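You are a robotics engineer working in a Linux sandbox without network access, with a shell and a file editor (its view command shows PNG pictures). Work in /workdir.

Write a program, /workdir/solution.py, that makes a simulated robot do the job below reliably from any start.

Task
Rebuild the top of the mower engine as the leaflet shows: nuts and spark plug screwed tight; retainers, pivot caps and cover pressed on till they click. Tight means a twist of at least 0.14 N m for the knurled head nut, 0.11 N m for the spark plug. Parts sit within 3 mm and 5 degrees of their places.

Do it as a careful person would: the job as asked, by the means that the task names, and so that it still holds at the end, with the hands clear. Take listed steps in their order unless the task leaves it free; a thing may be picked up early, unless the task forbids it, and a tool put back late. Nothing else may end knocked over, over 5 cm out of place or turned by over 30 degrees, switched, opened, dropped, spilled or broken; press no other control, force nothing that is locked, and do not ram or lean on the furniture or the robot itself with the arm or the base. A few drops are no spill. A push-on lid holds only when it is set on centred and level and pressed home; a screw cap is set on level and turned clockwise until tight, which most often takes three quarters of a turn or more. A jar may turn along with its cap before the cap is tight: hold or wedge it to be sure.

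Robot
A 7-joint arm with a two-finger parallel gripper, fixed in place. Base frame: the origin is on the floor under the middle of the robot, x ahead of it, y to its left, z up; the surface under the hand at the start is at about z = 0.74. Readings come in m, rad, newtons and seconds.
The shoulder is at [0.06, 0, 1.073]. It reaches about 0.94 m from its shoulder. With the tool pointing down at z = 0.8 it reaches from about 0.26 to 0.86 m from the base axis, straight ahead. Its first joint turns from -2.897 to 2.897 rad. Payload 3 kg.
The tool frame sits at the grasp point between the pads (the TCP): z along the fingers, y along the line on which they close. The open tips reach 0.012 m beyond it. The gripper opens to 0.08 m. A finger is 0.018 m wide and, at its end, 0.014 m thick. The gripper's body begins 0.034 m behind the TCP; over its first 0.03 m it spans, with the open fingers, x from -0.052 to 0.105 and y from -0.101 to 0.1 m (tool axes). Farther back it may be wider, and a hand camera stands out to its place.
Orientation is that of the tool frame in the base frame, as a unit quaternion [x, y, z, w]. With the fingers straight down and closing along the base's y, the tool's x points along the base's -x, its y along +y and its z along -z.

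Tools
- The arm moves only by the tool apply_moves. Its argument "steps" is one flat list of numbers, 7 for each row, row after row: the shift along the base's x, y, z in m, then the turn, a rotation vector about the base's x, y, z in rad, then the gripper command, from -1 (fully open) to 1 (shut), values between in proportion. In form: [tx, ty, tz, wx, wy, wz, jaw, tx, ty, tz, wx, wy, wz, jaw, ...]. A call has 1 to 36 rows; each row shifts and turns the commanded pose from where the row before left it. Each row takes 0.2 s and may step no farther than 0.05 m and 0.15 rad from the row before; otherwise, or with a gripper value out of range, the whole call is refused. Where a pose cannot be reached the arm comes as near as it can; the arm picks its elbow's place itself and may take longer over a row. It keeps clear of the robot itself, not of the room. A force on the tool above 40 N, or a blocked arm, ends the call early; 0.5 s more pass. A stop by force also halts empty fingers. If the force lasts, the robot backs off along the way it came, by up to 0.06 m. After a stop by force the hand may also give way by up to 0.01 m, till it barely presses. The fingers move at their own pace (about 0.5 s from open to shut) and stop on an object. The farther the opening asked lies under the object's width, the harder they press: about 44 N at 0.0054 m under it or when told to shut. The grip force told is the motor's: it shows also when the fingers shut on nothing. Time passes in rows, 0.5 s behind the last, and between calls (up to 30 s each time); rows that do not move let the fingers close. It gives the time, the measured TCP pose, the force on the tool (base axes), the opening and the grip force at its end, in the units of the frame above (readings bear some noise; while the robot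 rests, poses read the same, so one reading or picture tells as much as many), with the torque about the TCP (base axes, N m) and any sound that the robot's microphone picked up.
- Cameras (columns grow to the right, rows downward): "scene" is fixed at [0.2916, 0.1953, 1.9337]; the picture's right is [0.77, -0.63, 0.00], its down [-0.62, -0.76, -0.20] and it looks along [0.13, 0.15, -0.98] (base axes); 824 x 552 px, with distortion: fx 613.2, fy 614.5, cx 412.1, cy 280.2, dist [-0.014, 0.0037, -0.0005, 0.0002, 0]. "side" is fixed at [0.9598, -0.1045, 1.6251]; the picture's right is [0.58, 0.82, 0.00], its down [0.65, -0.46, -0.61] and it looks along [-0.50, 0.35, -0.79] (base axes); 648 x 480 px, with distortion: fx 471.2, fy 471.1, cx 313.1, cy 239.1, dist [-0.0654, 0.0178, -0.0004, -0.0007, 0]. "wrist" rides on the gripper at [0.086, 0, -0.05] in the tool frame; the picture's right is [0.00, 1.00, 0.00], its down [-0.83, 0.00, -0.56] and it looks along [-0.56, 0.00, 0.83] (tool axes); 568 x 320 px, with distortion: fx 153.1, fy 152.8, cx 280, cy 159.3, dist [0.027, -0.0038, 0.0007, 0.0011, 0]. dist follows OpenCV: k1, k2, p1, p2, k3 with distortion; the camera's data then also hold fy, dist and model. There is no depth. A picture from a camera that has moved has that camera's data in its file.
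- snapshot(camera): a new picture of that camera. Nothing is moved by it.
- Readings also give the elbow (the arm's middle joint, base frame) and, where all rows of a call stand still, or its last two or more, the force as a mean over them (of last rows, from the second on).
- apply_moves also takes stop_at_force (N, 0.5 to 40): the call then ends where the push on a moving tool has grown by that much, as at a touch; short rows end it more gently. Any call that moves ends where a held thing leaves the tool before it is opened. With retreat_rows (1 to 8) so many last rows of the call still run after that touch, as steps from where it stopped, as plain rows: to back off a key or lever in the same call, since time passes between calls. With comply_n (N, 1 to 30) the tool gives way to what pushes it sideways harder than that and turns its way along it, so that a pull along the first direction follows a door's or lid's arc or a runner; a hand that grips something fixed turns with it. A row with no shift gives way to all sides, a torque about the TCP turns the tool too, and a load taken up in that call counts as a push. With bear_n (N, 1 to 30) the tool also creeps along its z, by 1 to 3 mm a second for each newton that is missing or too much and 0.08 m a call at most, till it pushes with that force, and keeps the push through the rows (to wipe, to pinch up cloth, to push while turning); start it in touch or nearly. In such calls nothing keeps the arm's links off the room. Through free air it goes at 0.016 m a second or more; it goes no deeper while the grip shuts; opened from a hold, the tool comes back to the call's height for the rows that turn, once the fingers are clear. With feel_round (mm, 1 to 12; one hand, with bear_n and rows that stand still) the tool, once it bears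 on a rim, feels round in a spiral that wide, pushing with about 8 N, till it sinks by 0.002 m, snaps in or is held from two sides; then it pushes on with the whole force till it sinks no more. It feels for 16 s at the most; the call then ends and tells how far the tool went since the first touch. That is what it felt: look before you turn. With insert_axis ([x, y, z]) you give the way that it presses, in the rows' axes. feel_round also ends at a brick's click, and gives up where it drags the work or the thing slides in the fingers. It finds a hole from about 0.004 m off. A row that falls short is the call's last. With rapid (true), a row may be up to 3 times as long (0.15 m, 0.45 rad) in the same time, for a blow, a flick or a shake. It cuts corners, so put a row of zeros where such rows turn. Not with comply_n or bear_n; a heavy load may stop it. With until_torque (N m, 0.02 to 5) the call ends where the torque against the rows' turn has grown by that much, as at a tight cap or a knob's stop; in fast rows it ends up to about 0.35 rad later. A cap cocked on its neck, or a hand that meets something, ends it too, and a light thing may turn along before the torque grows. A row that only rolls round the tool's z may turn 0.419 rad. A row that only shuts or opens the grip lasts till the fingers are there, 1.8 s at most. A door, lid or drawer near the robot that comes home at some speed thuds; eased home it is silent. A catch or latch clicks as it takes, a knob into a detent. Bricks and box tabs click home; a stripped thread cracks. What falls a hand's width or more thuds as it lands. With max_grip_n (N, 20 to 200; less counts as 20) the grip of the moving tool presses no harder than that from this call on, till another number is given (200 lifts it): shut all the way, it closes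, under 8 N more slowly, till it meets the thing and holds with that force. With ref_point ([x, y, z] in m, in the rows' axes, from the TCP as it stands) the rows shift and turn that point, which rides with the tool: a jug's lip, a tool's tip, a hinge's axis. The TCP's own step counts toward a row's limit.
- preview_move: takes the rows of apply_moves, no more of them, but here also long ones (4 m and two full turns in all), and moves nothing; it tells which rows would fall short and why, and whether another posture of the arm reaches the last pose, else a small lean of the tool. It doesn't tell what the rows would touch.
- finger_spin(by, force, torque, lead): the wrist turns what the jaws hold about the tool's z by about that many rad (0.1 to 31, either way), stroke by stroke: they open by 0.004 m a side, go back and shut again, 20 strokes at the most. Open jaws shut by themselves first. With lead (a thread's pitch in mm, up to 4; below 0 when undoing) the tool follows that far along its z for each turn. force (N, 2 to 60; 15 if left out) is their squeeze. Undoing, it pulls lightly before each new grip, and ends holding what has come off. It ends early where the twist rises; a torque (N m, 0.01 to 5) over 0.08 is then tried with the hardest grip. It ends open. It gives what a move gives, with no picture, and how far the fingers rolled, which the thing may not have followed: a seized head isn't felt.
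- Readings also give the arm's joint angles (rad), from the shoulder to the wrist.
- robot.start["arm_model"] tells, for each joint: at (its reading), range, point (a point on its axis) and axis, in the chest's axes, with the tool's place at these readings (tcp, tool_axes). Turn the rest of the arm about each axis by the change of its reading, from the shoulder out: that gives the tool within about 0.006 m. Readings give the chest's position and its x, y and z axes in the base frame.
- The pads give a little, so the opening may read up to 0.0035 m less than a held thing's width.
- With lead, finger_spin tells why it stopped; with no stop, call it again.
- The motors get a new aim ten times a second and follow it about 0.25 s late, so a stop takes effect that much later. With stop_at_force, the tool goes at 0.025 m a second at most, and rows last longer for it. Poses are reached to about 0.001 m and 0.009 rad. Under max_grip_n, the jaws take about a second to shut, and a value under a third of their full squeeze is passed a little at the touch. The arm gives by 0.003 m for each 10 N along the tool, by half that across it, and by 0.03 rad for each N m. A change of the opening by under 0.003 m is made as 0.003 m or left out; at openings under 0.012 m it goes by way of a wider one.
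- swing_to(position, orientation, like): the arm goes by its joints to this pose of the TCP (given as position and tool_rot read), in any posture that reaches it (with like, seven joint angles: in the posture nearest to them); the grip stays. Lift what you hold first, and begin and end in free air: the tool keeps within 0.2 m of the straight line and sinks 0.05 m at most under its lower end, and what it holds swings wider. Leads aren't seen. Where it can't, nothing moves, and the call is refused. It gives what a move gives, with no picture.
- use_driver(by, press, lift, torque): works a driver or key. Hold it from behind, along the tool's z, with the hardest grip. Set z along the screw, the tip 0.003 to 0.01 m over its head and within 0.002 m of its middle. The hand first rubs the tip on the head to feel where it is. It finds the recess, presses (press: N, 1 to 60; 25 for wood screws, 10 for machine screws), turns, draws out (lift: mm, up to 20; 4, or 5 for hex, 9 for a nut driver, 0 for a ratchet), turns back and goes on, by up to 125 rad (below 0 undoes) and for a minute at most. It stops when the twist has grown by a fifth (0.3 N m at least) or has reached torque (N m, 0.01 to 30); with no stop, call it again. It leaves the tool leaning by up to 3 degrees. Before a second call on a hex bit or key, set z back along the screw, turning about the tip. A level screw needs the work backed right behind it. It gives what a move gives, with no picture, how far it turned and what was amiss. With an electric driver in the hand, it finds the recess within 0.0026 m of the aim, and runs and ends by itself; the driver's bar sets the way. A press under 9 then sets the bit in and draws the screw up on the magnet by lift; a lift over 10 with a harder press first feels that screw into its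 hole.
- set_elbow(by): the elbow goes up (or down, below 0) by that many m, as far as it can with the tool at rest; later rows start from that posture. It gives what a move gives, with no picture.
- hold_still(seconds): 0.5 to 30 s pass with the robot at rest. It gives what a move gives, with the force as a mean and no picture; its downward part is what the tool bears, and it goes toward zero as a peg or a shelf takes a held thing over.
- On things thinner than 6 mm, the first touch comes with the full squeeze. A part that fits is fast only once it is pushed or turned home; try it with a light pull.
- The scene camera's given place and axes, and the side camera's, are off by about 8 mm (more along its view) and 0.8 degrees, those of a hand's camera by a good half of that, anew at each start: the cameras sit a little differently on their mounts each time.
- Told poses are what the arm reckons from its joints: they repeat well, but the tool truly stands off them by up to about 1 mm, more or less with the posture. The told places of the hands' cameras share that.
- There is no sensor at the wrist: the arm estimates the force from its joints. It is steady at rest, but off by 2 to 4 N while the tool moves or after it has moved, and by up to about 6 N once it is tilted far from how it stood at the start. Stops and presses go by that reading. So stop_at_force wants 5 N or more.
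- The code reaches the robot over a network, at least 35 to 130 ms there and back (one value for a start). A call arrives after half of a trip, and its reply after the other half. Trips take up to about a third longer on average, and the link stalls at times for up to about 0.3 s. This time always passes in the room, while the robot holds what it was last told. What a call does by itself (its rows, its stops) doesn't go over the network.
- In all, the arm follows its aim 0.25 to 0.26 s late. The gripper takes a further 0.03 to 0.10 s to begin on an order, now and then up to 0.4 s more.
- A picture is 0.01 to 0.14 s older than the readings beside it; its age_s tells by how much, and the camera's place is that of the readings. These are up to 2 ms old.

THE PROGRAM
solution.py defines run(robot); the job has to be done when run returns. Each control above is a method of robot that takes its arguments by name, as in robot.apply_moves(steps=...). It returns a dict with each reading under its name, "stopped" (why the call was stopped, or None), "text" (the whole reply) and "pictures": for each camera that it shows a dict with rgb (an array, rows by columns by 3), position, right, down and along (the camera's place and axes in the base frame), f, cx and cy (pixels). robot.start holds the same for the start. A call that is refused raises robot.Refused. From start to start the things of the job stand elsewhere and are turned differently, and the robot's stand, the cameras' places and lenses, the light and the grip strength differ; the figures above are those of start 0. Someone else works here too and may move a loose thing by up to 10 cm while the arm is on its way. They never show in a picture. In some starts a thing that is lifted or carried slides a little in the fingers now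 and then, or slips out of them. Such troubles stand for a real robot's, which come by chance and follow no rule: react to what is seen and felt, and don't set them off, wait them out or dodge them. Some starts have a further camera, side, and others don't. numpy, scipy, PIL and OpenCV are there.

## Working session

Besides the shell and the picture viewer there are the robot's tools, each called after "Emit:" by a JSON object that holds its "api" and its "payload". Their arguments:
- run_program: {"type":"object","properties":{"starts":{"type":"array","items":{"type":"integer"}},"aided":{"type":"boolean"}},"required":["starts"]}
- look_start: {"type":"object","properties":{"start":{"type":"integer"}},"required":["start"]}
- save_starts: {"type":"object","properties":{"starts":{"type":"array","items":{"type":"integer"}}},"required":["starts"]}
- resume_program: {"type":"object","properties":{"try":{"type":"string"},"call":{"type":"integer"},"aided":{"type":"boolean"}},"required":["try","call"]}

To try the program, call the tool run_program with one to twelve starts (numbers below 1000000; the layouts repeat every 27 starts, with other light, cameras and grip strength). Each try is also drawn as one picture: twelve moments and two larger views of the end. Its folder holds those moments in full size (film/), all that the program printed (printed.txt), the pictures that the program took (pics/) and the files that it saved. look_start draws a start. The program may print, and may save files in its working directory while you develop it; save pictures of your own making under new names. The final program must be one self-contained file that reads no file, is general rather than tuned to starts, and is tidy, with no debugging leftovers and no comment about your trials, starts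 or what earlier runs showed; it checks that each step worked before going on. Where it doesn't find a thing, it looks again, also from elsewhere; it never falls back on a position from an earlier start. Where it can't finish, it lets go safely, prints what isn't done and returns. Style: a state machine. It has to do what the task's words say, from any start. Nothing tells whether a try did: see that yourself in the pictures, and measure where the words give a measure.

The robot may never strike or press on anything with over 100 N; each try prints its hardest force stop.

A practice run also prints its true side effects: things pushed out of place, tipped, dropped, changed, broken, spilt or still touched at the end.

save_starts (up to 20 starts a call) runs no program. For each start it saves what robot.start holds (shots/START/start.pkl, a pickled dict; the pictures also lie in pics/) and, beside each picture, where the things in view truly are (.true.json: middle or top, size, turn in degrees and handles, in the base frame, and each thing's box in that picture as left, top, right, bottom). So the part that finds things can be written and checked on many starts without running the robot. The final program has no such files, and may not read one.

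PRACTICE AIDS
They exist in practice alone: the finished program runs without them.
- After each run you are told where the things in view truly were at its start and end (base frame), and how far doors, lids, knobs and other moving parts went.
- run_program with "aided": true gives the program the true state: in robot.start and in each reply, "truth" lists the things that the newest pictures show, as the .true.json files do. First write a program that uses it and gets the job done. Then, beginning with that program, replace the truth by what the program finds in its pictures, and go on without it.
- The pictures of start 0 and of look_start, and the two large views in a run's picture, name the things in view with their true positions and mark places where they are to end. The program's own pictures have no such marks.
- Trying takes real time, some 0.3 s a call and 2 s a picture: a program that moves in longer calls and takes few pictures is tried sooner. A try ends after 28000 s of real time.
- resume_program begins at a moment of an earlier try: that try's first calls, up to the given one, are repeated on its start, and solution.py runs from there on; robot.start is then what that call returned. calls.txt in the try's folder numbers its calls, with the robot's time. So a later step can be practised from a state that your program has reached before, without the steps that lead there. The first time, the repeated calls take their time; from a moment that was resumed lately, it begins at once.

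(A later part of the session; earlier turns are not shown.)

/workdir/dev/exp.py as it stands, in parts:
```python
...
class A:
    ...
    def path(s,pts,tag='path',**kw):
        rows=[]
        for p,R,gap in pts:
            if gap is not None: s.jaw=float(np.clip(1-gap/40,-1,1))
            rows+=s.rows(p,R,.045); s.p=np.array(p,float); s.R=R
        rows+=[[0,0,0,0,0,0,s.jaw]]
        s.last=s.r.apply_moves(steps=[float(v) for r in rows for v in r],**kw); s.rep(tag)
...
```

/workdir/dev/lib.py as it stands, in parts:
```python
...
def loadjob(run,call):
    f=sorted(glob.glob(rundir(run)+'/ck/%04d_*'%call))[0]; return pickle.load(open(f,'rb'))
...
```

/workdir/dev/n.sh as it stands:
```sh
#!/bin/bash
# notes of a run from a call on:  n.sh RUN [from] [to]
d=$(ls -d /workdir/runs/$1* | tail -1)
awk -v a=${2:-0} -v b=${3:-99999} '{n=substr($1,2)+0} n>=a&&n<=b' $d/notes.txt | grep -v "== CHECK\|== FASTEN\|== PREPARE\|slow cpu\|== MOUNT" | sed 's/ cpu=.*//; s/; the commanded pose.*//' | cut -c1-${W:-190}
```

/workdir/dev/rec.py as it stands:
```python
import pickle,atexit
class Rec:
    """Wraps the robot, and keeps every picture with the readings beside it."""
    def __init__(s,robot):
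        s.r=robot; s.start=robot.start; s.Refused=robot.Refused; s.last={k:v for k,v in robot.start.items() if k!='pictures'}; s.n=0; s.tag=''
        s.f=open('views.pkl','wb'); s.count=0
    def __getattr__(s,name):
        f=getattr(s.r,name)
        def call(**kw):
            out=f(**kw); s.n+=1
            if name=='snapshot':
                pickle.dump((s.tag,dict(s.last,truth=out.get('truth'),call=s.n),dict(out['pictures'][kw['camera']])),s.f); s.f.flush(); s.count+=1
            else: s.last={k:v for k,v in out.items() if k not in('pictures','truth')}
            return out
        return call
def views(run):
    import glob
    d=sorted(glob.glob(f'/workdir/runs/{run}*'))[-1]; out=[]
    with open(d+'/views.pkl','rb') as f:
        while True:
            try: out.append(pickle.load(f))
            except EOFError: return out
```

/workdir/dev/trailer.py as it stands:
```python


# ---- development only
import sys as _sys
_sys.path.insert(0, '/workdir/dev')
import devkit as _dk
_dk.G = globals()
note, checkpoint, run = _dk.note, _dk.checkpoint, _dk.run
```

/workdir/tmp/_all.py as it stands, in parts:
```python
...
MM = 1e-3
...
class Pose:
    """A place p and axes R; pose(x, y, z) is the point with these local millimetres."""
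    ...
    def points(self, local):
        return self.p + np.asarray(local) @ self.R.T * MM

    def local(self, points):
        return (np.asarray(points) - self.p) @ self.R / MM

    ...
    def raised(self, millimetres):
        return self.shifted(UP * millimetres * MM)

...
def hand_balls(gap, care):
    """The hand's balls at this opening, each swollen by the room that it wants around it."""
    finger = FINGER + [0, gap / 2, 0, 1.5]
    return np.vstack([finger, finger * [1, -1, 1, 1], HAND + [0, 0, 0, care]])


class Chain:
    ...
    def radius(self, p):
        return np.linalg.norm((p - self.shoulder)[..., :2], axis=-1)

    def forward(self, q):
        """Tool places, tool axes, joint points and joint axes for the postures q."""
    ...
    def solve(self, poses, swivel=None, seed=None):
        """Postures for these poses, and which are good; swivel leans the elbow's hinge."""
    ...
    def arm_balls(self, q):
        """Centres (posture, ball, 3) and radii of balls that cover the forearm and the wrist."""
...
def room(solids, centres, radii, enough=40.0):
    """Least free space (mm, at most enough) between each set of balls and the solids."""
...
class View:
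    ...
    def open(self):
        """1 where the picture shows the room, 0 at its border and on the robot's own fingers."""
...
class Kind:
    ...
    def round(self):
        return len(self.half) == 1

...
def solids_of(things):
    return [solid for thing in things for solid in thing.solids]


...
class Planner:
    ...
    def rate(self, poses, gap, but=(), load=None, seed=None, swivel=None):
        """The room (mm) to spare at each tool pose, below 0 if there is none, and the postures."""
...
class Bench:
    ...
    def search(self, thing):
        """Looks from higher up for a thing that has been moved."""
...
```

View /workdir/tmp/a.png

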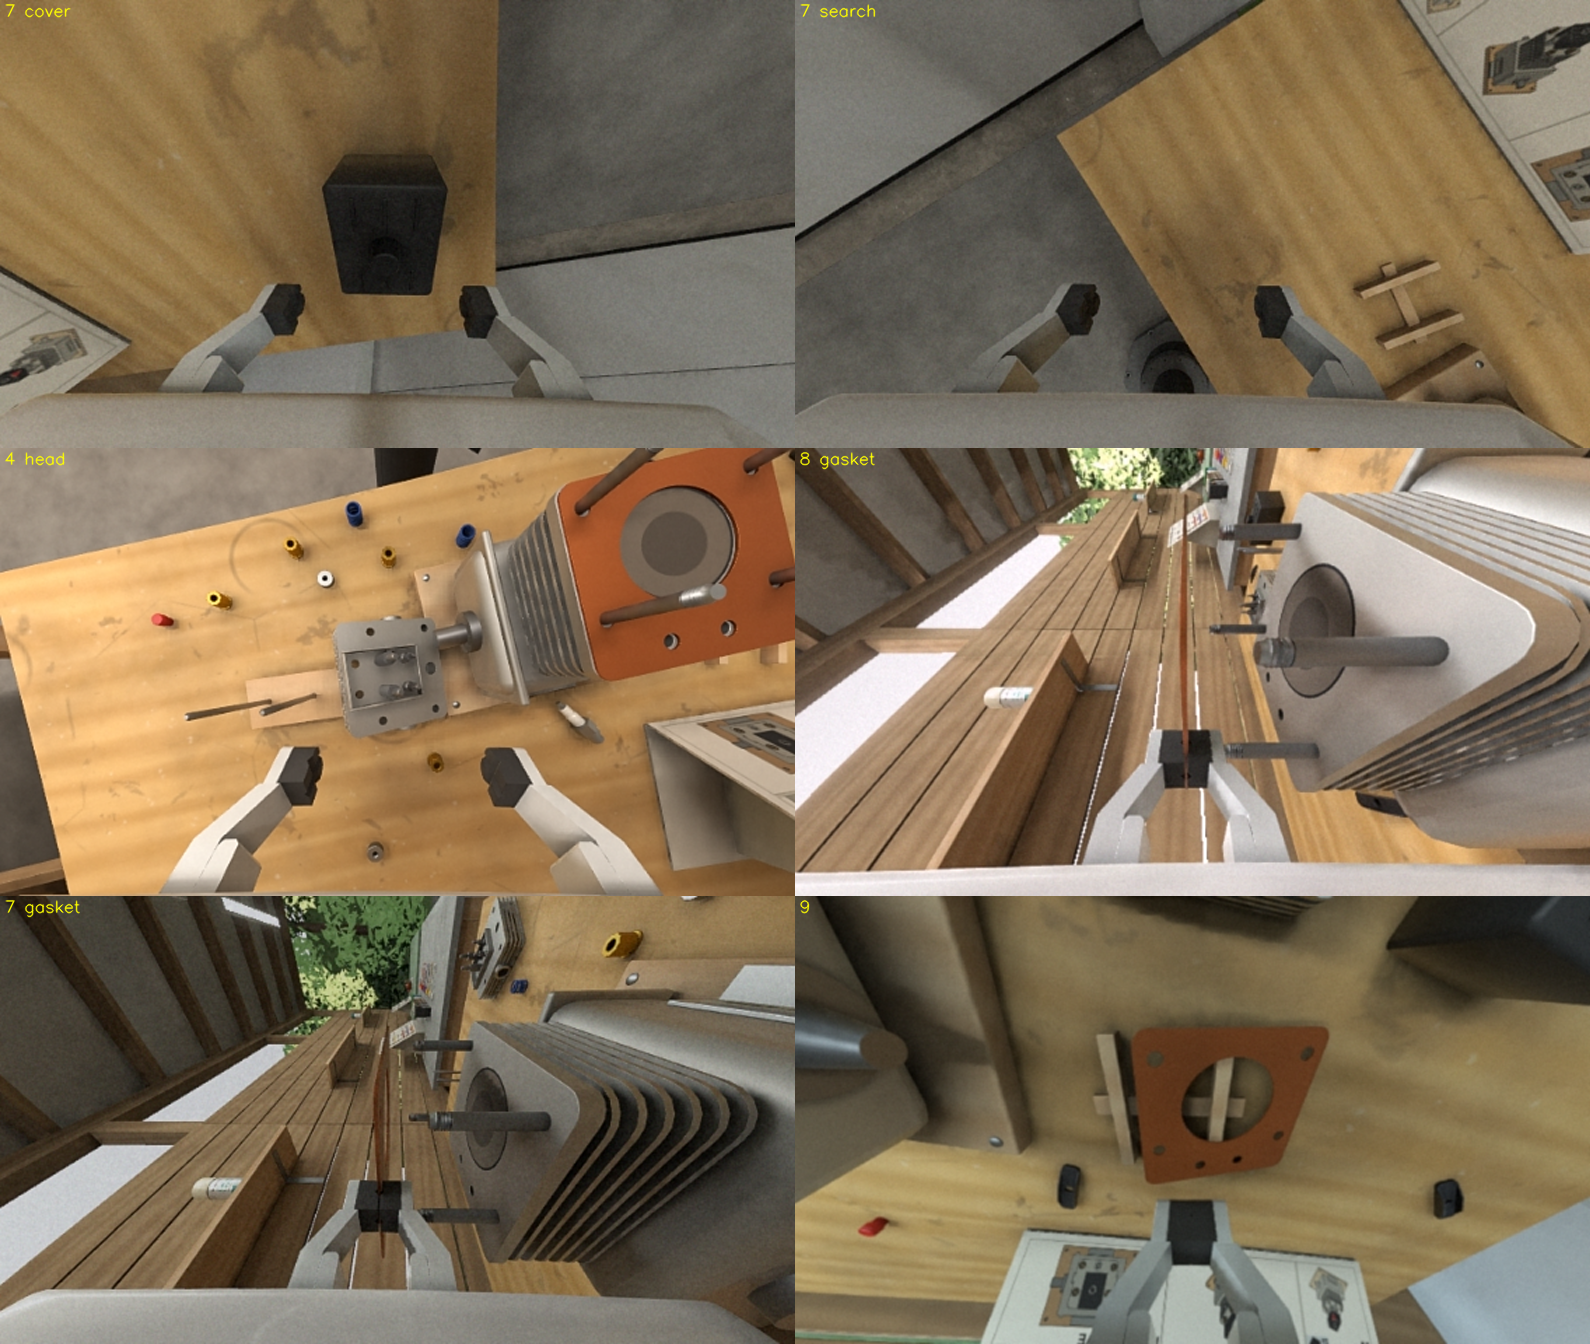

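```bash
cd /workdir; grep -h "held tcp\|leaning\|pinch" runs/051_*/notes.txt | cut -c1-150; grep -c "gasket stop" runs/051_*/notes.txt; dev/n.sh 051_start7 165 200 | cut -c1-120 | tail -12;  dev/n.sh 051_start8 690 745 | cut -c1-170 | head -30; cat > tmp/v2.py <<'E'
import sys; sys.path.insert(0,'/workdir/dev')
from lib import *
for run,call in (('051_start0',1037),('051_start1',430),('051_start8',186)):
    job=loadjob(run,call); a=job.arm; pl=job.planner
    print(run,job.deck.local(a.pose.p).round(),a.joints.round(2),'r',job.chain.radius(a.pose.p).round(2),'swivel',job.chain.forward(a.joints[None])[3][0,3,2].round(2))
    for dz in (0,25,50,100,150):
        sp,q=pl.rate([a.pose.raised(dz)],a.gap,(),job.load,a.joints); qq,good=job.chain.solve([a.pose.raised(dz)],None,a.joints[None]); print('  ',dz,sp.round(1),good,qq.round(2))
E
python tmp/v2.py
```

```text
[82 v19 t154] leaning slant=15.0 match=0.82 seen=0.97 edge=(10.2,38.1,7.9) turn=(-0.69,48.2,1.14) foot=(43.1,9.4,-9.1)
[84 v19 t157] pinch gap=1.00
[84 v19 t157] held tcp=(-59.8,20.5,-0.75)
[137 v23 t255] leaning slant=0.00 match=0.84 seen=0.97 edge=(0.58,38.6,6.4) turn=(-0.11,48.3,0.07) foot=(41.4,9.6,-9.4)
[139 v23 t258] pinch gap=1.00
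[139 v23 t258] held tcp=(-59.0,10.6,-0.75)
[133 v23 t240] leaning slant=0.00 match=0.72 seen=0.97 edge=(0.63,38.9,6.1) turn=(-0.79,49.6,0.29) foot=(39.4,9.4,-9.6)
[135 v23 t244] pinch gap=1.20
[135 v23 t244] held tcp=(-59.0,10.6,-0.75)
[123 v21 t222] leaning slant=0.00 match=0.87 seen=0.97 edge=(0.18,38.7,5.5) turn=(-0.46,48.4,0.49) foot=(40.1,10.2,-8.8)
[125 v21 t225] pinch gap=0.80
[125 v21 t225] held tcp=(-59.0,10.2,-0.75)
[94 v20 t175] leaning slant=0.00 match=0.74 seen=0.97 edge=(0.88,38.9,5.8) turn=(-0.19,48.9,0.21) foot=(39.5,9.5,-9.5)
[96 v20 t179] pinch gap=1.10
[96 v20 t179] held tcp=(-59.0,10.9,-0.75)
[108 v20 t202] leaning slant=0.00 match=0.59 seen=0.97 edge=(-0.84,38.9,3.9) turn=(-1.00,48.1,-0.98) foot=(39.9,7.4,-6.7)
[110 v20 t206] pinch gap=1.00
[110 v20 t206] held tcp=(-59.0,9.2,-0.75)
[157 v23 t295] leaning slant=15.0 match=0.86 seen=0.97 edge=(8.3,38.0,7.6) turn=(-0.58,49.0,1.07) foot=(41.6,10.3,-9.1)
[159 v23 t298] pinch gap=1.20
[159 v23 t298] held tcp=(-59.7,18.6,-0.75)
runs/051_start0/notes.txt:13
runs/051_start1/notes.txt:4
runs/051_start2/notes.txt:0
runs/051_start4/notes.txt:3
runs/051_start5/notes.txt:0
runs/051_start7/notes.txt:30
runs/051_start8/notes.txt:5
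runs/051_start9/notes.txt:0
[169 v21 t288] TROUBLE the gasket does not go over the studs 
[169 v21 t288] == RECOVER gasket
[174 v22 t297] gasket stop x=0 y=0 above=43.5
[177 v22 t301] gasket stop x=1.20 y=0.00 above=43.7
[179 v22 t304] gasket stop x=0.60 y=1.04 above=43.3
[181 v22 t306] gasket stop x=-0.60 y=1.04 above=43.4
[185 v22 t311] gasket stop x=-1.20 y=0.00 above=43.3
[189 v22 t317] gasket stop x=-0.60 y=-1.04 above=43.4
[193 v22 t322] gasket stop x=0.60 y=-1.04 above=43.7
[195 v22 t325] gasket stop x=2.4 y=0.00 above=43.3
[198 v22 t328] gasket stop x=1.94 y=1.41 above=43.6
[200 v22 t331] gasket stop x=0.74 y=2.3 above=43.6
[690 v42 t1165] sight spark plug match=0.66 seen=1.00 share=0.85 moved=3.9
[698 v42 t1175] grip spark plug gap=10.8 force=40.9 miss=(-0.52,0.00,0.00) cost=0
[703 v43 t1188] load spark plug held=0.56 match=0.43 seen=0.66 slide=3.9
[703 v43 t1188] head match=0.61 seen=0.32 at=(1.16,-0.09,35.8) yaw=-0.65
[707 v43 t1194] lower above=4.6 off=(-3.9,0.26) force=(3.9,2.7,1.50)
[708 v43 t1195] lower above=4.6 off=(-3.9,0.16) force=(3.5,2.3,2.0)
[711 v43 t1201] pull risen=0.10 force=(0.55,5.3,-8.8)
[714 v43 t1206] !! {'out of reach, approached as far as the arm can': "row 5 (row 5: the arm would meet the robot's body; short by 0.007 m and 0.0 rad)"}
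[715 v43 t1211] TROUBLE there is no free way up 
[715 v43 t1211] == RECOVER spark plug
[718 v43 t1215] TROUBLE there is no free way up 
[718 v43 t1215] == RECOVER spark plug
[721 v43 t1220] TROUBLE there is no free way up 
[721 v43 t1220] == RECOVER spark plug
[725 v43 t1225] !! {'stopped': 'stopped in row 4: the force on the tool passed its limit at 40 N (the readings are from after the stop)
[725 v43 t1225] TROUBLE the arm was stopped on its way 
[725 v43 t1225] == RECOVER spark plug
[728 v43 t1234] TROUBLE there is no free way up 
[728 v43 t1234] == RECOVER spark plug
[730 v43 t1236] !! {'out of reach, approached as far as the arm can': "row 1 (row 1: the arm would meet the robot's body; short by 0.005 m and 0.0 rad)"}
[731 v43 t1238] TROUBLE there is no free way up 
[731 v43 t1238] == RECOVER spark plug
[734 v43 t1243] TROUBLE there is no free way up 
[734 v43 t1243] == RECOVER spark plug
[738 v43 t1250] TROUBLE the arm fell short of its goal 
[738 v43 t1250] == FINISH spark plug
051_start0 [178. 109. -52.] [-0.18  1.22  1.1   1.34 -1.09  1.24 -2.15] r 0.73 swivel 0.84
   0 [40.] [ True] [[-0.17  1.22  1.1   1.34 -1.09  1.24 -2.15]]
   25 [40.] [ True] [[-0.18  1.19  1.13  1.34 -1.07  1.27 -2.15]]
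   50 [40.] [ True] [[-0.19  1.16  1.15  1.34 -1.05  1.3  -2.16]]
   100 [40.] [ True] [[-0.2   1.11  1.21  1.31 -1.02  1.38 -2.17]]
   150 [40.] [ True] [[-0.2   1.07  1.26  1.26 -1.    1.47 -2.19]]
051_start1 [ 110. -167.  -56.] [-1.8   0.25  1.88  2.93 -0.7   0.37  0.76] r 0.32 swivel 0.23
   0 [40.] [ True] [[-1.79  0.25  1.88  2.93 -0.7   0.37  0.76]]
   25 [-99.] [False] [[-2.13  0.3   2.25  2.94 -0.56  0.45  0.66]]
   50 [-99.] [False] [[-2.31  0.38  2.47  2.94 -0.47  0.54  0.6 ]]
   100 [40.] [ True] [[-2.46  0.54  2.67  2.92 -0.35  0.74  0.53]]
   150 [40.] [ True] [[-2.5   0.66  2.75  2.86 -0.3   0.92  0.51]]
051_start8 [-83.   8.  20.] [ 1.23  1.49 -0.14  0.43 -1.    2.4   0.54] r 0.62 swivel -0.14
   0 [-99.] [False] [[ 1.23  1.49 -0.15  0.43 -1.    2.4   0.54]]
   25 [-99.] [False] [[ 1.24  1.34 -0.15  0.62 -0.97  2.37  0.59]]
   50 [24.5] [ True] [[ 1.25  1.27 -0.15  0.69 -0.97  2.37  0.58]]
   100 [40.] [ True] [[ 1.26  1.17 -0.16  0.76 -1.01  2.38  0.54]]
   150 [40.] [ True] [[ 1.27  1.1  -0.16  0.77 -1.06  2.4   0.46]]
```

```bash
cd /workdir; grep -h -E "^(702|712|714|715|717|720|723|724|725|738) " runs/051_start8/trace.txt | cut -c1-215; grep -h "robot's body" runs/0*/trace.txt | sed 's/.* p\[/p[/; s/F\[.*q\[/q[/; s/{.*short by/ short/' | cut -c1-130 | head; cat > tmp/v2.py <<'E'
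import sys; sys.path.insert(0,'/workdir/dev')
from lib import *
job=loadjob('051_start8',715); a=job.arm; pl=job.planner
import re
for l in open('runs/051_start8/trace.txt'):
    n=int(l.split()[0])
    if n in (702,712,714,725,730):
        q=np.array([eval(re.search(r'q(\[.*?\])',l).group(1))]); p,R,pts,ax=job.chain.forward(q)
        c,r=job.chain.arm_balls(q); hb=hand_balls(30,0); h=Pose(p[0],R[0]).points(hb[:,:3])
        print(n,'wrist r %.3f z %.3f'%(job.chain.radius(pts[0,5]),pts[0,5,2]),'hand-axis',(job.chain.radius(h)/MM-hb[:,3]).min().round(),'arm-axis',(job.chain.radius(c[0,5:-2])/MM-r[5:-2]).min().round(), 'things',room(solids_of(job.things),h[None],hb[:,3]).round(1),room(solids_of(job.things),c,r).round(1), job.deck.local(p[0]).round())
print(job.chain.low,job.chain.high)
E
python tmp/v2.py; ls runs/051_start8/film | head -20
```

```text
702 apply_moves n11  t1187.5 p[0.4026, 0.3936, 1.0079] F[4.9, 3.5, 1.1] T[-0.49, 0.23, 0.27] g0.0108 41.1 q[2.599, 0.497, -1.861, 2.552, 1.932, 0.901, -2.056] 
712 apply_moves n6  t1203.1 p[0.3982, 0.3948, 0.9767] F[-0.9, 2.4, 1.7] T[-0.2, 0.2, -0.06] g0.0108 41.0 q[2.553, 0.564, -1.553, 2.459, 2.621, 0.309, -2.058] 
714 apply_moves n7  t1206.0 p[0.3734, 0.3702, 1.0011] F[4.0, 3.2, 0.8] T[-0.31, 0.3, -0.06] g0.0296 0.2 q[2.854, 0.497, -1.831, 2.543, 2.634, 0.229, -2.136] {'out of reach, approached as far as the arm can': "row 5 
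715 apply_moves n20 {'stop_at_force': 10} t1210.7 p[0.3731, 0.3695, 1.0011] F[3.8, 3.1, 2.0] T[-0.36, 0.38, -0.16] g0.0296 0.0 q[2.859, 0.499, -1.834, 2.545, 2.634, 0.23, -2.135] 
717 apply_moves n5 {'stop_at_force': 20} t1213.4 p[0.3731, 0.3694, 1.0011] F[3.7, 3.0, 2.0] T[-0.35, 0.37, -0.15] g0.0376 0.1 q[2.859, 0.499, -1.834, 2.545, 2.634, 0.23, -2.135] 
720 apply_moves n4 {'stop_at_force': 20} t1217.7 p[0.376, 0.3725, 0.9987] F[4.4, 1.9, 2.8] T[-0.32, 0.29, 0.05] g0.0456 0.0 q[2.82, 0.497, -1.801, 2.532, 2.639, 0.236, -2.138] 
723 apply_moves n4 {'stop_at_force': 20} t1222.1 p[0.379, 0.3757, 0.9957] F[4.2, 2.5, 2.1] T[-0.35, 0.31, -0.07] g0.0536 0.1 q[2.784, 0.497, -1.768, 2.522, 2.646, 0.243, -2.143] 
724 apply_moves n6 {'stop_at_force': 10} t1224.0 p[0.3813, 0.3791, 0.9928] F[4.3, 3.3, 3.1] T[-0.47, 0.42, -0.14] g0.0536 0.1 q[2.747, 0.497, -1.733, 2.51, 2.653, 0.248, -2.147] 
725 apply_moves n10  t1225.2 p[0.4038, 0.4009, 0.9718] F[-1.0, -0.2, 4.6] T[-0.42, 0.16, -0.08] g0.0536 0.0 q[2.489, 0.56, -1.497, 2.426, 2.656, 0.3, -2.091] {'stopped': 'stopped in row 4: the force on the tool pass
738 apply_moves n10  t1249.5 p[0.4871, 0.4986, 1.1057] F[4.4, 2.0, 1.4] T[-0.35, 0.3, -0.03] g0.0796 0.0 q[1.85, 0.246, -0.85, 2.053, 1.566, -0.082, -1.278] 
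p[0.3734, 0.3702, 1.0011] q[2.854, 0.497, -1.831, 2.543, 2.634, 0.229, -2.136]  short 0.007 m and 0.0 rad)"}
p[0.3719, 0.371, 1.0023] q[2.854, 0.511, -1.822, 2.539, 2.642, 0.22, -2.124]  short 0.005 m and 0.0 rad)"}
702 wrist r 0.357 z 1.160 hand-axis 317.0 arm-axis 228.0 things [6.] [40.] [  6. -34. 108.]
712 wrist r 0.391 z 1.128 hand-axis 271.0 arm-axis 257.0 things [5.7] [40.] [  5. -38.  76.]
714 wrist r 0.360 z 1.158 hand-axis 236.0 arm-axis 214.0 things [23.1] [40.] [ 30. -63. 101.]
725 wrist r 0.401 z 1.125 hand-axis 280.0 arm-axis 265.0 things [0.6] [40.] [ -1. -32.  72.]
730 wrist r 0.361 z 1.158 hand-axis 236.0 arm-axis 215.0 things [23.1] [40.] [ 28. -65. 102.]
[-2.86234 -1.72788 -2.86234  0.10472 -2.86234 -0.57596 -3.64774] [2.86234 1.72788 2.86234 3.03687 2.86234 3.12414 2.07694]
00_0s.png
01_43s.png
02_102s.png
03_147s.png
04_207s.png
05_289s.png
06_447s.png
07_613s.png
08_756s.png
09_886s.png
10_1091s.png
11_1255s.png
```

```bash
cd /workdir; ls; wc -l src/*; ls runs | tail -20; cat dev/build.py; cat dev/ed.py
```

```text
dev
pics
runs
shots
solution.py
src
start0
tmp
   116 src/a_base.py
   153 src/b_kin.py
   160 src/c_view.py
   186 src/d_fit.py
   153 src/e_parts.py
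   136 src/f_find.py
   134 src/g_arm.py
   209 src/h_plan.py
   323 src/i_bench.py
   229 src/ik_gasket.py
   360 src/j_skills.py
   185 src/k_job.py
  2344 total
047_start2
047_start3
047_start6
048_start6
049_start0
049_start3
049_start5
049_start6
050_start0
050_start3
050_start5
050_start6
051_start0
051_start1
051_start2
051_start4
051_start5
051_start7
051_start8
051_start9
import glob,sys,re
src=''.join(open(f).read() for f in sorted(glob.glob('/workdir/src/*.py')))
if 'final' in sys.argv:
    src=re.sub(r'^ *(note|checkpoint)\(.*\n','',src,flags=re.M)
else: src+=open('/workdir/dev/trailer.py').read()
compile(src,'solution.py','exec')
open('/workdir/solution.py','w').write(src); print(len(src.split('\n')),'lines')
def sub(f,a,b,n=1):
    import glob
    f=glob.glob(f'/workdir/src/{f}_*.py')[0] if len(f)<=2 else f
    s=open(f).read(); assert a in s,(f,a); assert n==0 or s.count(a)==1,(f,a,s.count(a)); open(f,'w').write(s.replace(a,b))
def redef(f,name,new):
    """replace a def (function or method) by new text"""
    import glob,re
    f=glob.glob(f'/workdir/src/{f}_*.py')[0]
    L=open(f).read().split('\n'); k=[i for i,l in enumerate(L) if re.match(r' *def %s\('%name,l)]; assert len(k)==1,(name,k); k=k[0]
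    ind=len(L[k])-len(L[k].lstrip()); e=k+1
    while e<len(L) and (not L[e].strip() or len(L[e])-len(L[e].lstrip())>ind): e+=1
    while not L[e-1].strip(): e-=1
    L[k:e]=new.strip('\n').split('\n') if new.strip() else []
    open(f,'w').write('\n'.join(L))
```

```bash
cd /workdir; cat src/a_base.py src/b_kin.py src/g_arm.py
```

```text
"""Rebuilds the top of a mower engine: gasket, head, nuts, plug, valve gear and cover.

Lengths are metres in the robot's base frame, except for the drawings of the parts and of the
hand, which are in millimetres. The engine's frame has its origin in the middle of the bore, +y
toward the push rod holes and +z up; the gasket and the head use the same frame.
"""
import itertools
from contextlib import suppress
from copy import copy
from dataclasses import dataclass, field, replace
from enum import Enum, auto

import cv2
import numpy as np
from scipy import ndimage
from scipy.spatial.transform import Rotation

MM = 1e-3
DEG = np.pi / 180
UP = np.array([0.0, 0.0, 1.0])


class Trouble(Exception):
    """A step did not work; the state machine decides what comes next."""


# ------------------------------------------------------------------------------------------------
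# Poses
# ------------------------------------------------------------------------------------------------

def turn(axis, angle):
    return Rotation.from_rotvec(np.multiply(axis, angle)).as_matrix()


def rotvec(matrix):
    return Rotation.from_matrix(matrix).as_rotvec()


def wrap(angle, period=2 * np.pi):
    return (angle + period / 2) % period - period / 2


def unit(v):
    return np.asarray(v, float) / (np.linalg.norm(v, axis=-1, keepdims=True) + 1e-12)


def heading(angle):
    return np.array([np.cos(angle), np.sin(angle), 0.0])


def pointing(yaw, pitch=0.0):
    """Tool axes with the camera looking toward yaw and the fingers leant that way by pitch."""
    return turn(UP, yaw) @ turn([0, -1, 0], pitch) @ np.diag([-1.0, 1.0, -1.0])


def bearing(R):
    """The yaw toward which the camera of a tool with these axes looks."""
    return Pose(UP, R @ pointing(0).T).yaw


class Pose:
    """A place p and axes R; pose(x, y, z) is the point with these local millimetres."""

    def __init__(self, p, R=np.eye(3)):
        self.p, self.R = np.array(p, float), np.array(R, float)

    @staticmethod
    def flat(x, y, z, yaw=0.0):
        return Pose([x, y, z], turn(UP, yaw))

    @property
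    def yaw(self):
        return np.arctan2(self.R[1, 0] - self.R[0, 1], self.R[0, 0] + self.R[1, 1])

    @property
    def tilt(self):
        return np.arccos(np.clip(self.R[2, 2], -1, 1))

    def __call__(self, x=0.0, y=0.0, z=0.0):
        return self.p + self.R @ [x, y, z] * MM

    def __matmul__(self, other):
        return Pose(self.p + self.R @ other.p, self.R @ other.R)

    def inverse(self):
        return Pose(-self.R.T @ self.p, self.R.T)

    def points(self, local):
        return self.p + np.asarray(local) @ self.R.T * MM

    def local(self, points):
        return (np.asarray(points) - self.p) @ self.R / MM

    def shifted(self, shift):
        return Pose(self.p + shift, self.R)

    def raised(self, millimetres):
        return self.shifted(UP * millimetres * MM)

    def moved(self, x=0.0, y=0.0, z=0.0, yaw=0.0):
        return Pose(self(x, y, z), self.R @ turn(UP, yaw))

    def level(self):
        return Pose(self.p, turn(UP, self.yaw))

    def spun(self, angle, about=None):
        """Turned about the upright line through a point, or through its own place."""
        about = self.p if about is None else about
        return Pose(about + turn(UP, angle) @ (self.p - about), turn(UP, angle) @ self.R)


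def apart(a, b):
    """Horizontal distance in millimetres."""
    return float(np.linalg.norm((np.asarray(a) - b)[:2])) / MM


# ------------------------------------------------------------------------------------------------
# The arm's shape and its joints
# ------------------------------------------------------------------------------------------------

def lattice(xs, ys, zs, radius):
    return np.array([(x, y, z, radius) for x in xs for y in ys for z in zs], float)


# Balls (x, y, z, radius) in the tool frame. FINGER is the +y finger with the jaws shut.
FINGER = np.vstack([lattice((-9, 0, 9), (0, 7, 14), (12,), 0)]
                   + [lattice((-4.5, 4.5), (4.5, thick - 4.5), (z,), 4.6) for z, thick in
                      ((7, 14), (1, 14.5), (-5, 16), (-12, 19), (-19, 22), (-26, 25), (-32, 27))])
HAND = np.vstack([lattice(np.linspace(-22, 22, 5), np.linspace(-100, 100, 21), (-35,), 1),
                  lattice((-14, 14), np.linspace(-88, 88, 9), (-52, -76), 16),
                  lattice((0,), np.linspace(-70, 70, 7), (-98,), 33),
                  lattice((-42,), (-12, 0, 12), (-50, -65, -80), 12),
                  lattice((-52,), (-22, 0, 22), (-40,), 0),
                  lattice((93,), (0,), (-61,), 24), lattice((45, 70), (-8, 8), (-72, -95), 20),
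                  lattice((0,), (0,), (-140, -175, -210, -245), 49)])
# Balls along the forearm (toward the wrist, along the wrist's hinge, radius) from the wrist.
FOREARM = np.array([(-384, 0, 62), (-340, 0, 60), (-300, 0, 58), (-260, 0, 58), (-220, 8, 56),
                    (-185, 35, 46), (-150, 68, 38), (-115, 82, 38), (-80, 86, 40), (-45, 84, 46),
                    (0, 74, 56), (0, 35, 52), (0, -5, 54)], float)


def hand_balls(gap, care):
    """The hand's balls at this opening, each swollen by the room that it wants around it."""
    finger = FINGER + [0, gap / 2, 0, 1.5]
    return np.vstack([finger, finger * [1, -1, 1, 1], HAND + [0, 0, 0, care]])


class Chain:
    """Forward and inverse kinematics from the robot's own description, for many poses at once."""

    JOINT_ROOM = np.array([0.1, 0.1, 0.1, 0.1, 0.1, 0.1, 0.2])
    MOST_EFFORT = 5000      # solutions that a search for one move may ask for

    def __init__(self, start):
        model = start["arm_model"]
        chest = Pose(start["chest position"], np.transpose(start["chest axes"]))
        self.at = np.array(model["at"])
        self.low, self.high = np.transpose(model["range"])
        self.point = chest.points(np.array(model["point"]) / MM)
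        self.axis = unit(np.array(model["axis"]) @ chest.R.T)
        self.tool = chest @ Pose(model["tcp"], Rotation.from_matrix(
            np.transpose(model["tool_axes"])).as_matrix())
        self.shoulder = self.point[1]
        self.effort = 0
        self.cross = np.array([np.cross(np.eye(3), a) for a in self.axis])

    def azimuth(self, p):
        return np.arctan2(p[..., 1] - self.shoulder[1], p[..., 0] - self.shoulder[0])

    def radius(self, p):
        return np.linalg.norm((p - self.shoulder)[..., :2], axis=-1)

    def forward(self, q):
        """Tool places, tool axes, joint points and joint axes for the postures q."""
        R, t = np.tile(np.eye(3), (len(q), 1, 1)), np.zeros((len(q), 3))
        points, axes = [], []
        for point, axis, K, angle in zip(self.point, self.axis, self.cross, (q - self.at).T):
            points.append(R @ point + t)
            axes.append(R @ axis)
            angle = angle[:, None, None]
            R = R @ (np.eye(3) + np.sin(angle) * K + (1 - np.cos(angle)) * (K @ K))
            t = points[-1] - R @ point
        return R @ self.tool.p + t, R @ self.tool.R, np.stack(points, 1), np.stack(axes, 1)

    def guess(self, p, R):
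        """A plain elbow-up posture near each pose, with the last joint inside its range."""
        azimuth = self.azimuth(p - 0.2 * R[:, :, 2])
        q = np.tile([0.0, 0.4, 0.0, 1.8, 0.0, 0.94, 0.0], (len(p), 1))
        q[:, 0] = azimuth
        ahead = self.forward(q)[1]
        roll = np.arctan2(np.sum(R[:, :, 0] * ahead[:, :, 1] - R[:, :, 1] * ahead[:, :, 0], 1),
                          np.sum(R[:, :, 0] * ahead[:, :, 0] + R[:, :, 1] * ahead[:, :, 1], 1))
        middle = (self.low[6] + self.high[6]) / 2
        q[:, 6] = middle + wrap(roll - middle)
        return q

    def solve(self, poses, swivel=None, seed=None):
        """Postures for these poses, and which are good; swivel leans the elbow's hinge."""
        self.effort += 1
        if self.effort % self.MOST_EFFORT == 0:
            raise Trouble("no way for the arm was found")
        p, R = np.array([pose.p for pose in poses]), np.array([pose.R for pose in poses])
        q = self.guess(p, R) if seed is None else seed
        if swivel is None:
            swivel = self.forward(q)[3][:, 3, 2]
        for _ in range(40):
            at, axes_now, points, axes = self.forward(q)
            error = np.c_[p - at, 0.3 * rotvec(R @ axes_now.transpose(0, 2, 1)),
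                          0.1 * (swivel - axes[:, 3, 2])]
            if abs(error).max() < 2e-5:
                break
            lean = np.cross(axes, axes[:, 3:4])[:, :, 2:] * (np.arange(7) < 3)[:, None]
            J = np.concatenate([np.cross(axes, at[:, None] - points), 0.3 * axes, 0.1 * lean], 2)
            step = np.linalg.solve(J @ J.transpose(0, 2, 1) + 1e-4 * np.eye(7),
                                   J @ error[:, :, None])[:, :, 0]
            step /= np.maximum(1, abs(step).max(1, keepdims=True) / 0.4)
            q = np.clip(q + step, self.low + self.JOINT_ROOM, self.high - self.JOINT_ROOM)
        return q, (abs(error[:, :6]).max(1) < 5e-4) & (q[:, 3] > 0.62)

    def arm_balls(self, q):
        """Centres (posture, ball, 3) and radii of balls that cover the forearm and the wrist."""
        _, _, points, axes = self.forward(q)
        wrist, along, hinge = points[:, 5, None], axes[:, 4, None], axes[:, 5, None]
        centres = wrist + (FOREARM[:, :1] * along + FOREARM[:, 1:2] * hinge) * MM
        elbow = points[:, 3, None] + np.array([[-55], [55]]) * axes[:, 3, None] * MM
        return np.concatenate([centres, elbow], 1), np.r_[FOREARM[:, 2], 62, 62]


# ------------------------------------------------------------------------------------------------
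# Obstacles
# ------------------------------------------------------------------------------------------------

def box_points(low, high):
    return np.array(list(itertools.product(*zip(low, high))), float)


class Solid:
    """A box between two corners in a pose's frame, swollen sideways by a radius."""

    def __init__(self, pose, low, high, radius=0.0):
        low, high = np.array(low, float), np.array(high, float)
        self.pose = Pose(pose(*(low + high) / 2), pose.R)
        self.half, self.radius = (high - low) / 2, radius
        self.reach = np.linalg.norm(self.half) + radius

    def corners(self):
        half = self.half + [self.radius, self.radius, 0]
        return self.pose.points(box_points(-half, half))

    def distance(self, points):
        """Signed distance in millimetres."""
        d = abs(self.pose.local(points)) - self.half
        side = (np.hypot(np.maximum(d[..., 0], 0), np.maximum(d[..., 1], 0))
                + np.minimum(np.maximum(d[..., 0], d[..., 1]), 0) - self.radius)
        return (np.hypot(np.maximum(side, 0), np.maximum(d[..., 2], 0))
                + np.minimum(np.maximum(side, d[..., 2]), 0))


def room(solids, centres, radii, enough=40.0):
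    """Least free space (mm, at most enough) between each set of balls and the solids."""
    least = np.full(len(centres), enough)
    low, high = centres.min((0, 1)), centres.max((0, 1))
    for solid in solids:
        nearest = np.clip(solid.pose.p, low, high)
        if np.linalg.norm(nearest - solid.pose.p) / MM < solid.reach + radii.max() + enough:
            least = np.minimum(least, (solid.distance(centres) - radii).min(1))
    return least


# ------------------------------------------------------------------------------------------------
# Moving
# ------------------------------------------------------------------------------------------------

def between(a, b, step, angle):
    """Evenly spaced poses from a (left out) to b, at most step (mm) and angle apart."""
    shift, twist = b.p - a.p, rotvec(b.R @ a.R.T)
    count = int(np.ceil(max(np.linalg.norm(shift) / (step * MM), np.linalg.norm(twist) / angle, 1e-6)))
    return [Pose(a.p + shift * k / count, turn(twist, k / count) @ a.R) for k in range(1, count + 1)]


class Arm:
    """The robot's controls in terms of poses and millimetres, and its latest readings."""

    SHUT = 0.0

    def __init__(self, robot):
        self.robot = robot
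        self.chain = Chain(robot.start)
        self.mount = np.zeros(6)
        self.read(robot.start)
        self.aim, self.aim_known = self.pose, False
        self.opening = min(self.gap, 80.0) if robot.start["grip_force"] < 3 else self.SHUT
        self.eye = self.pose.inverse() @ View(robot.snapshot(camera="wrist")["pictures"]["wrist"]).told

    def read(self, reply):
        self.reply, self.chain.effort = reply, 0
        self.pose = Pose(reply["position"], Rotation.from_quat(reply["tool_rot"]).as_matrix())
        self.joints = np.array(reply["joint angles"])
        self.gap = reply["finger_gap"] / MM
        self.force = np.array(reply.get("mean force", reply["ft_force"]))
        self.twist = reply["wrist_torque"][2]
        self.stopped = reply["stopped"]
        self.stalled = "torque grew" in str(self.stopped)
        self.dropped = "left the tool" in str(self.stopped)
        self.snapped = any(word in str(reply.get("heard", "")) for word in ("snap", "click"))

    def send(self, stops, **options):
        """Runs one row for each (pose, opening); False if the robot stopped short."""
        for first in range(0, len(stops), 36):
            steps = []
            for pose, opening in stops[first:first + 36]:
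                steps += [*(pose.p - self.aim.p), *rotvec(pose.R @ self.aim.R.T), 1 - opening / 40]
                self.aim, self.opening = pose, opening
            try:
                self.read(self.robot.apply_moves(steps=[float(v) for v in steps], **options))
            except self.robot.Refused as refusal:
                self.aim, self.aim_known = self.pose, False
                raise Trouble(f"a move was refused ({refusal})") from refusal
            if self.stopped or "bear_n" in options:
                self.aim, self.aim_known = self.pose, False
            if self.stopped:
                return False
        return True

    def follow(self, poses, step=40.0, **options):
        """Goes along straight lines through the poses; False if the robot stopped short."""
        rows = [self.aim]
        for pose in poses:
            rows += between(rows[-1], pose, step, 0.14) + [pose]
        return self.send([(pose, self.opening) for pose in rows[1:] + rows[-1:]], **options)

    def glide(self, *poses, step=40.0):
        """Goes through free air."""
        if not self.follow(poses, step):
            raise Trouble("the arm was stopped on its way")
        self.learn()

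    def learn(self):
        """Learns from the readings of a free tool where the commanded pose stands."""
        shift, twist = self.pose.p - self.aim.p, rotvec(self.pose.R @ self.aim.R.T)
        if np.linalg.norm(shift) > 20 * MM:
            self.aim = self.pose
            raise Trouble("the arm fell short of its goal")
        gain = 0.4 if self.aim_known and np.linalg.norm(shift) < 2 * MM else 1.0
        self.aim = Pose(self.aim.p + gain * shift, turn(twist, gain) @ self.aim.R)
        self.aim_known = True

    def settle(self, pose, step=40.0):
        """Glides to the pose and corrects what is left."""
        for _ in range(3):
            self.glide(pose, step=step)
            if (np.linalg.norm(self.pose.p - pose.p) < 0.55 * MM
                    and np.linalg.norm(rotvec(self.pose.R @ pose.R.T)) < 0.009):
                break

    def touch(self, pose, newtons=6.0, careful=100.0):
        """Goes toward the pose, most slowly for the last stretch (mm); True if it met something."""
        left = self.aim.p - pose.p
        near = pose.shifted(left * min(1, careful * MM / (np.linalg.norm(left) + 1e-9)))
        rows = between(self.aim, near, 5, 0.1) + between(near, pose, 2.4, 0.1) + [pose] * 2
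        return not self.send([(row, self.opening) for row in rows], stop_at_force=newtons)

    def press(self, newtons, rows=10, **options):
        """Bears on the work along the fingers; True if it was heard to click home."""
        self.send([(self.aim, self.opening)] * rows, bear_n=newtons, **options)
        return self.snapped

    def rolls(self, start, angle, opening):
        """Rows that turn an upright tool about its own axis and let it come to rest."""
        count = int(abs(angle) / 0.4) + 1
        return [(start.spun(angle * min(k, count) / count), opening) for k in range(1, count + 2)]

    def centred(self, pose):
        """The pose, shifted toward where the fixed thing between the jaws has drawn the tool."""
        across = self.pose.R[:, 1] * [1, 1, 0]
        return pose.shifted(across * (across @ (self.pose.p - pose.p)) / 2)

    def swing(self, pose, joints):
        """Goes to the pose by the joints; False if the robot finds no way."""
        try:
            self.read(self.robot.swing_to(
                position=pose.p.tolist(), orientation=Rotation.from_matrix(pose.R).as_quat().tolist(),
                like=joints.tolist()))
        except self.robot.Refused:
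            return False
        self.aim, self.aim_known = self.pose, False
        if self.stopped:
            raise Trouble("a swing was stopped")
        return True

    def grip(self, opening, **options):
        self.send([(self.aim, float(np.clip(opening, 0, 80)))], **options)

    def look(self):
        picture = self.robot.snapshot(camera="wrist")["pictures"]["wrist"]
        return View(picture, self.mount, self.pose, self.gap)

    def viewpoint(self, target, yaw, pitch, distance):
        """The tool pose that has the target in the middle of the picture, distance (mm) away."""
        R = pointing(yaw, pitch)
        return Pose(target - R @ self.eye(0, 0, distance), R)
```

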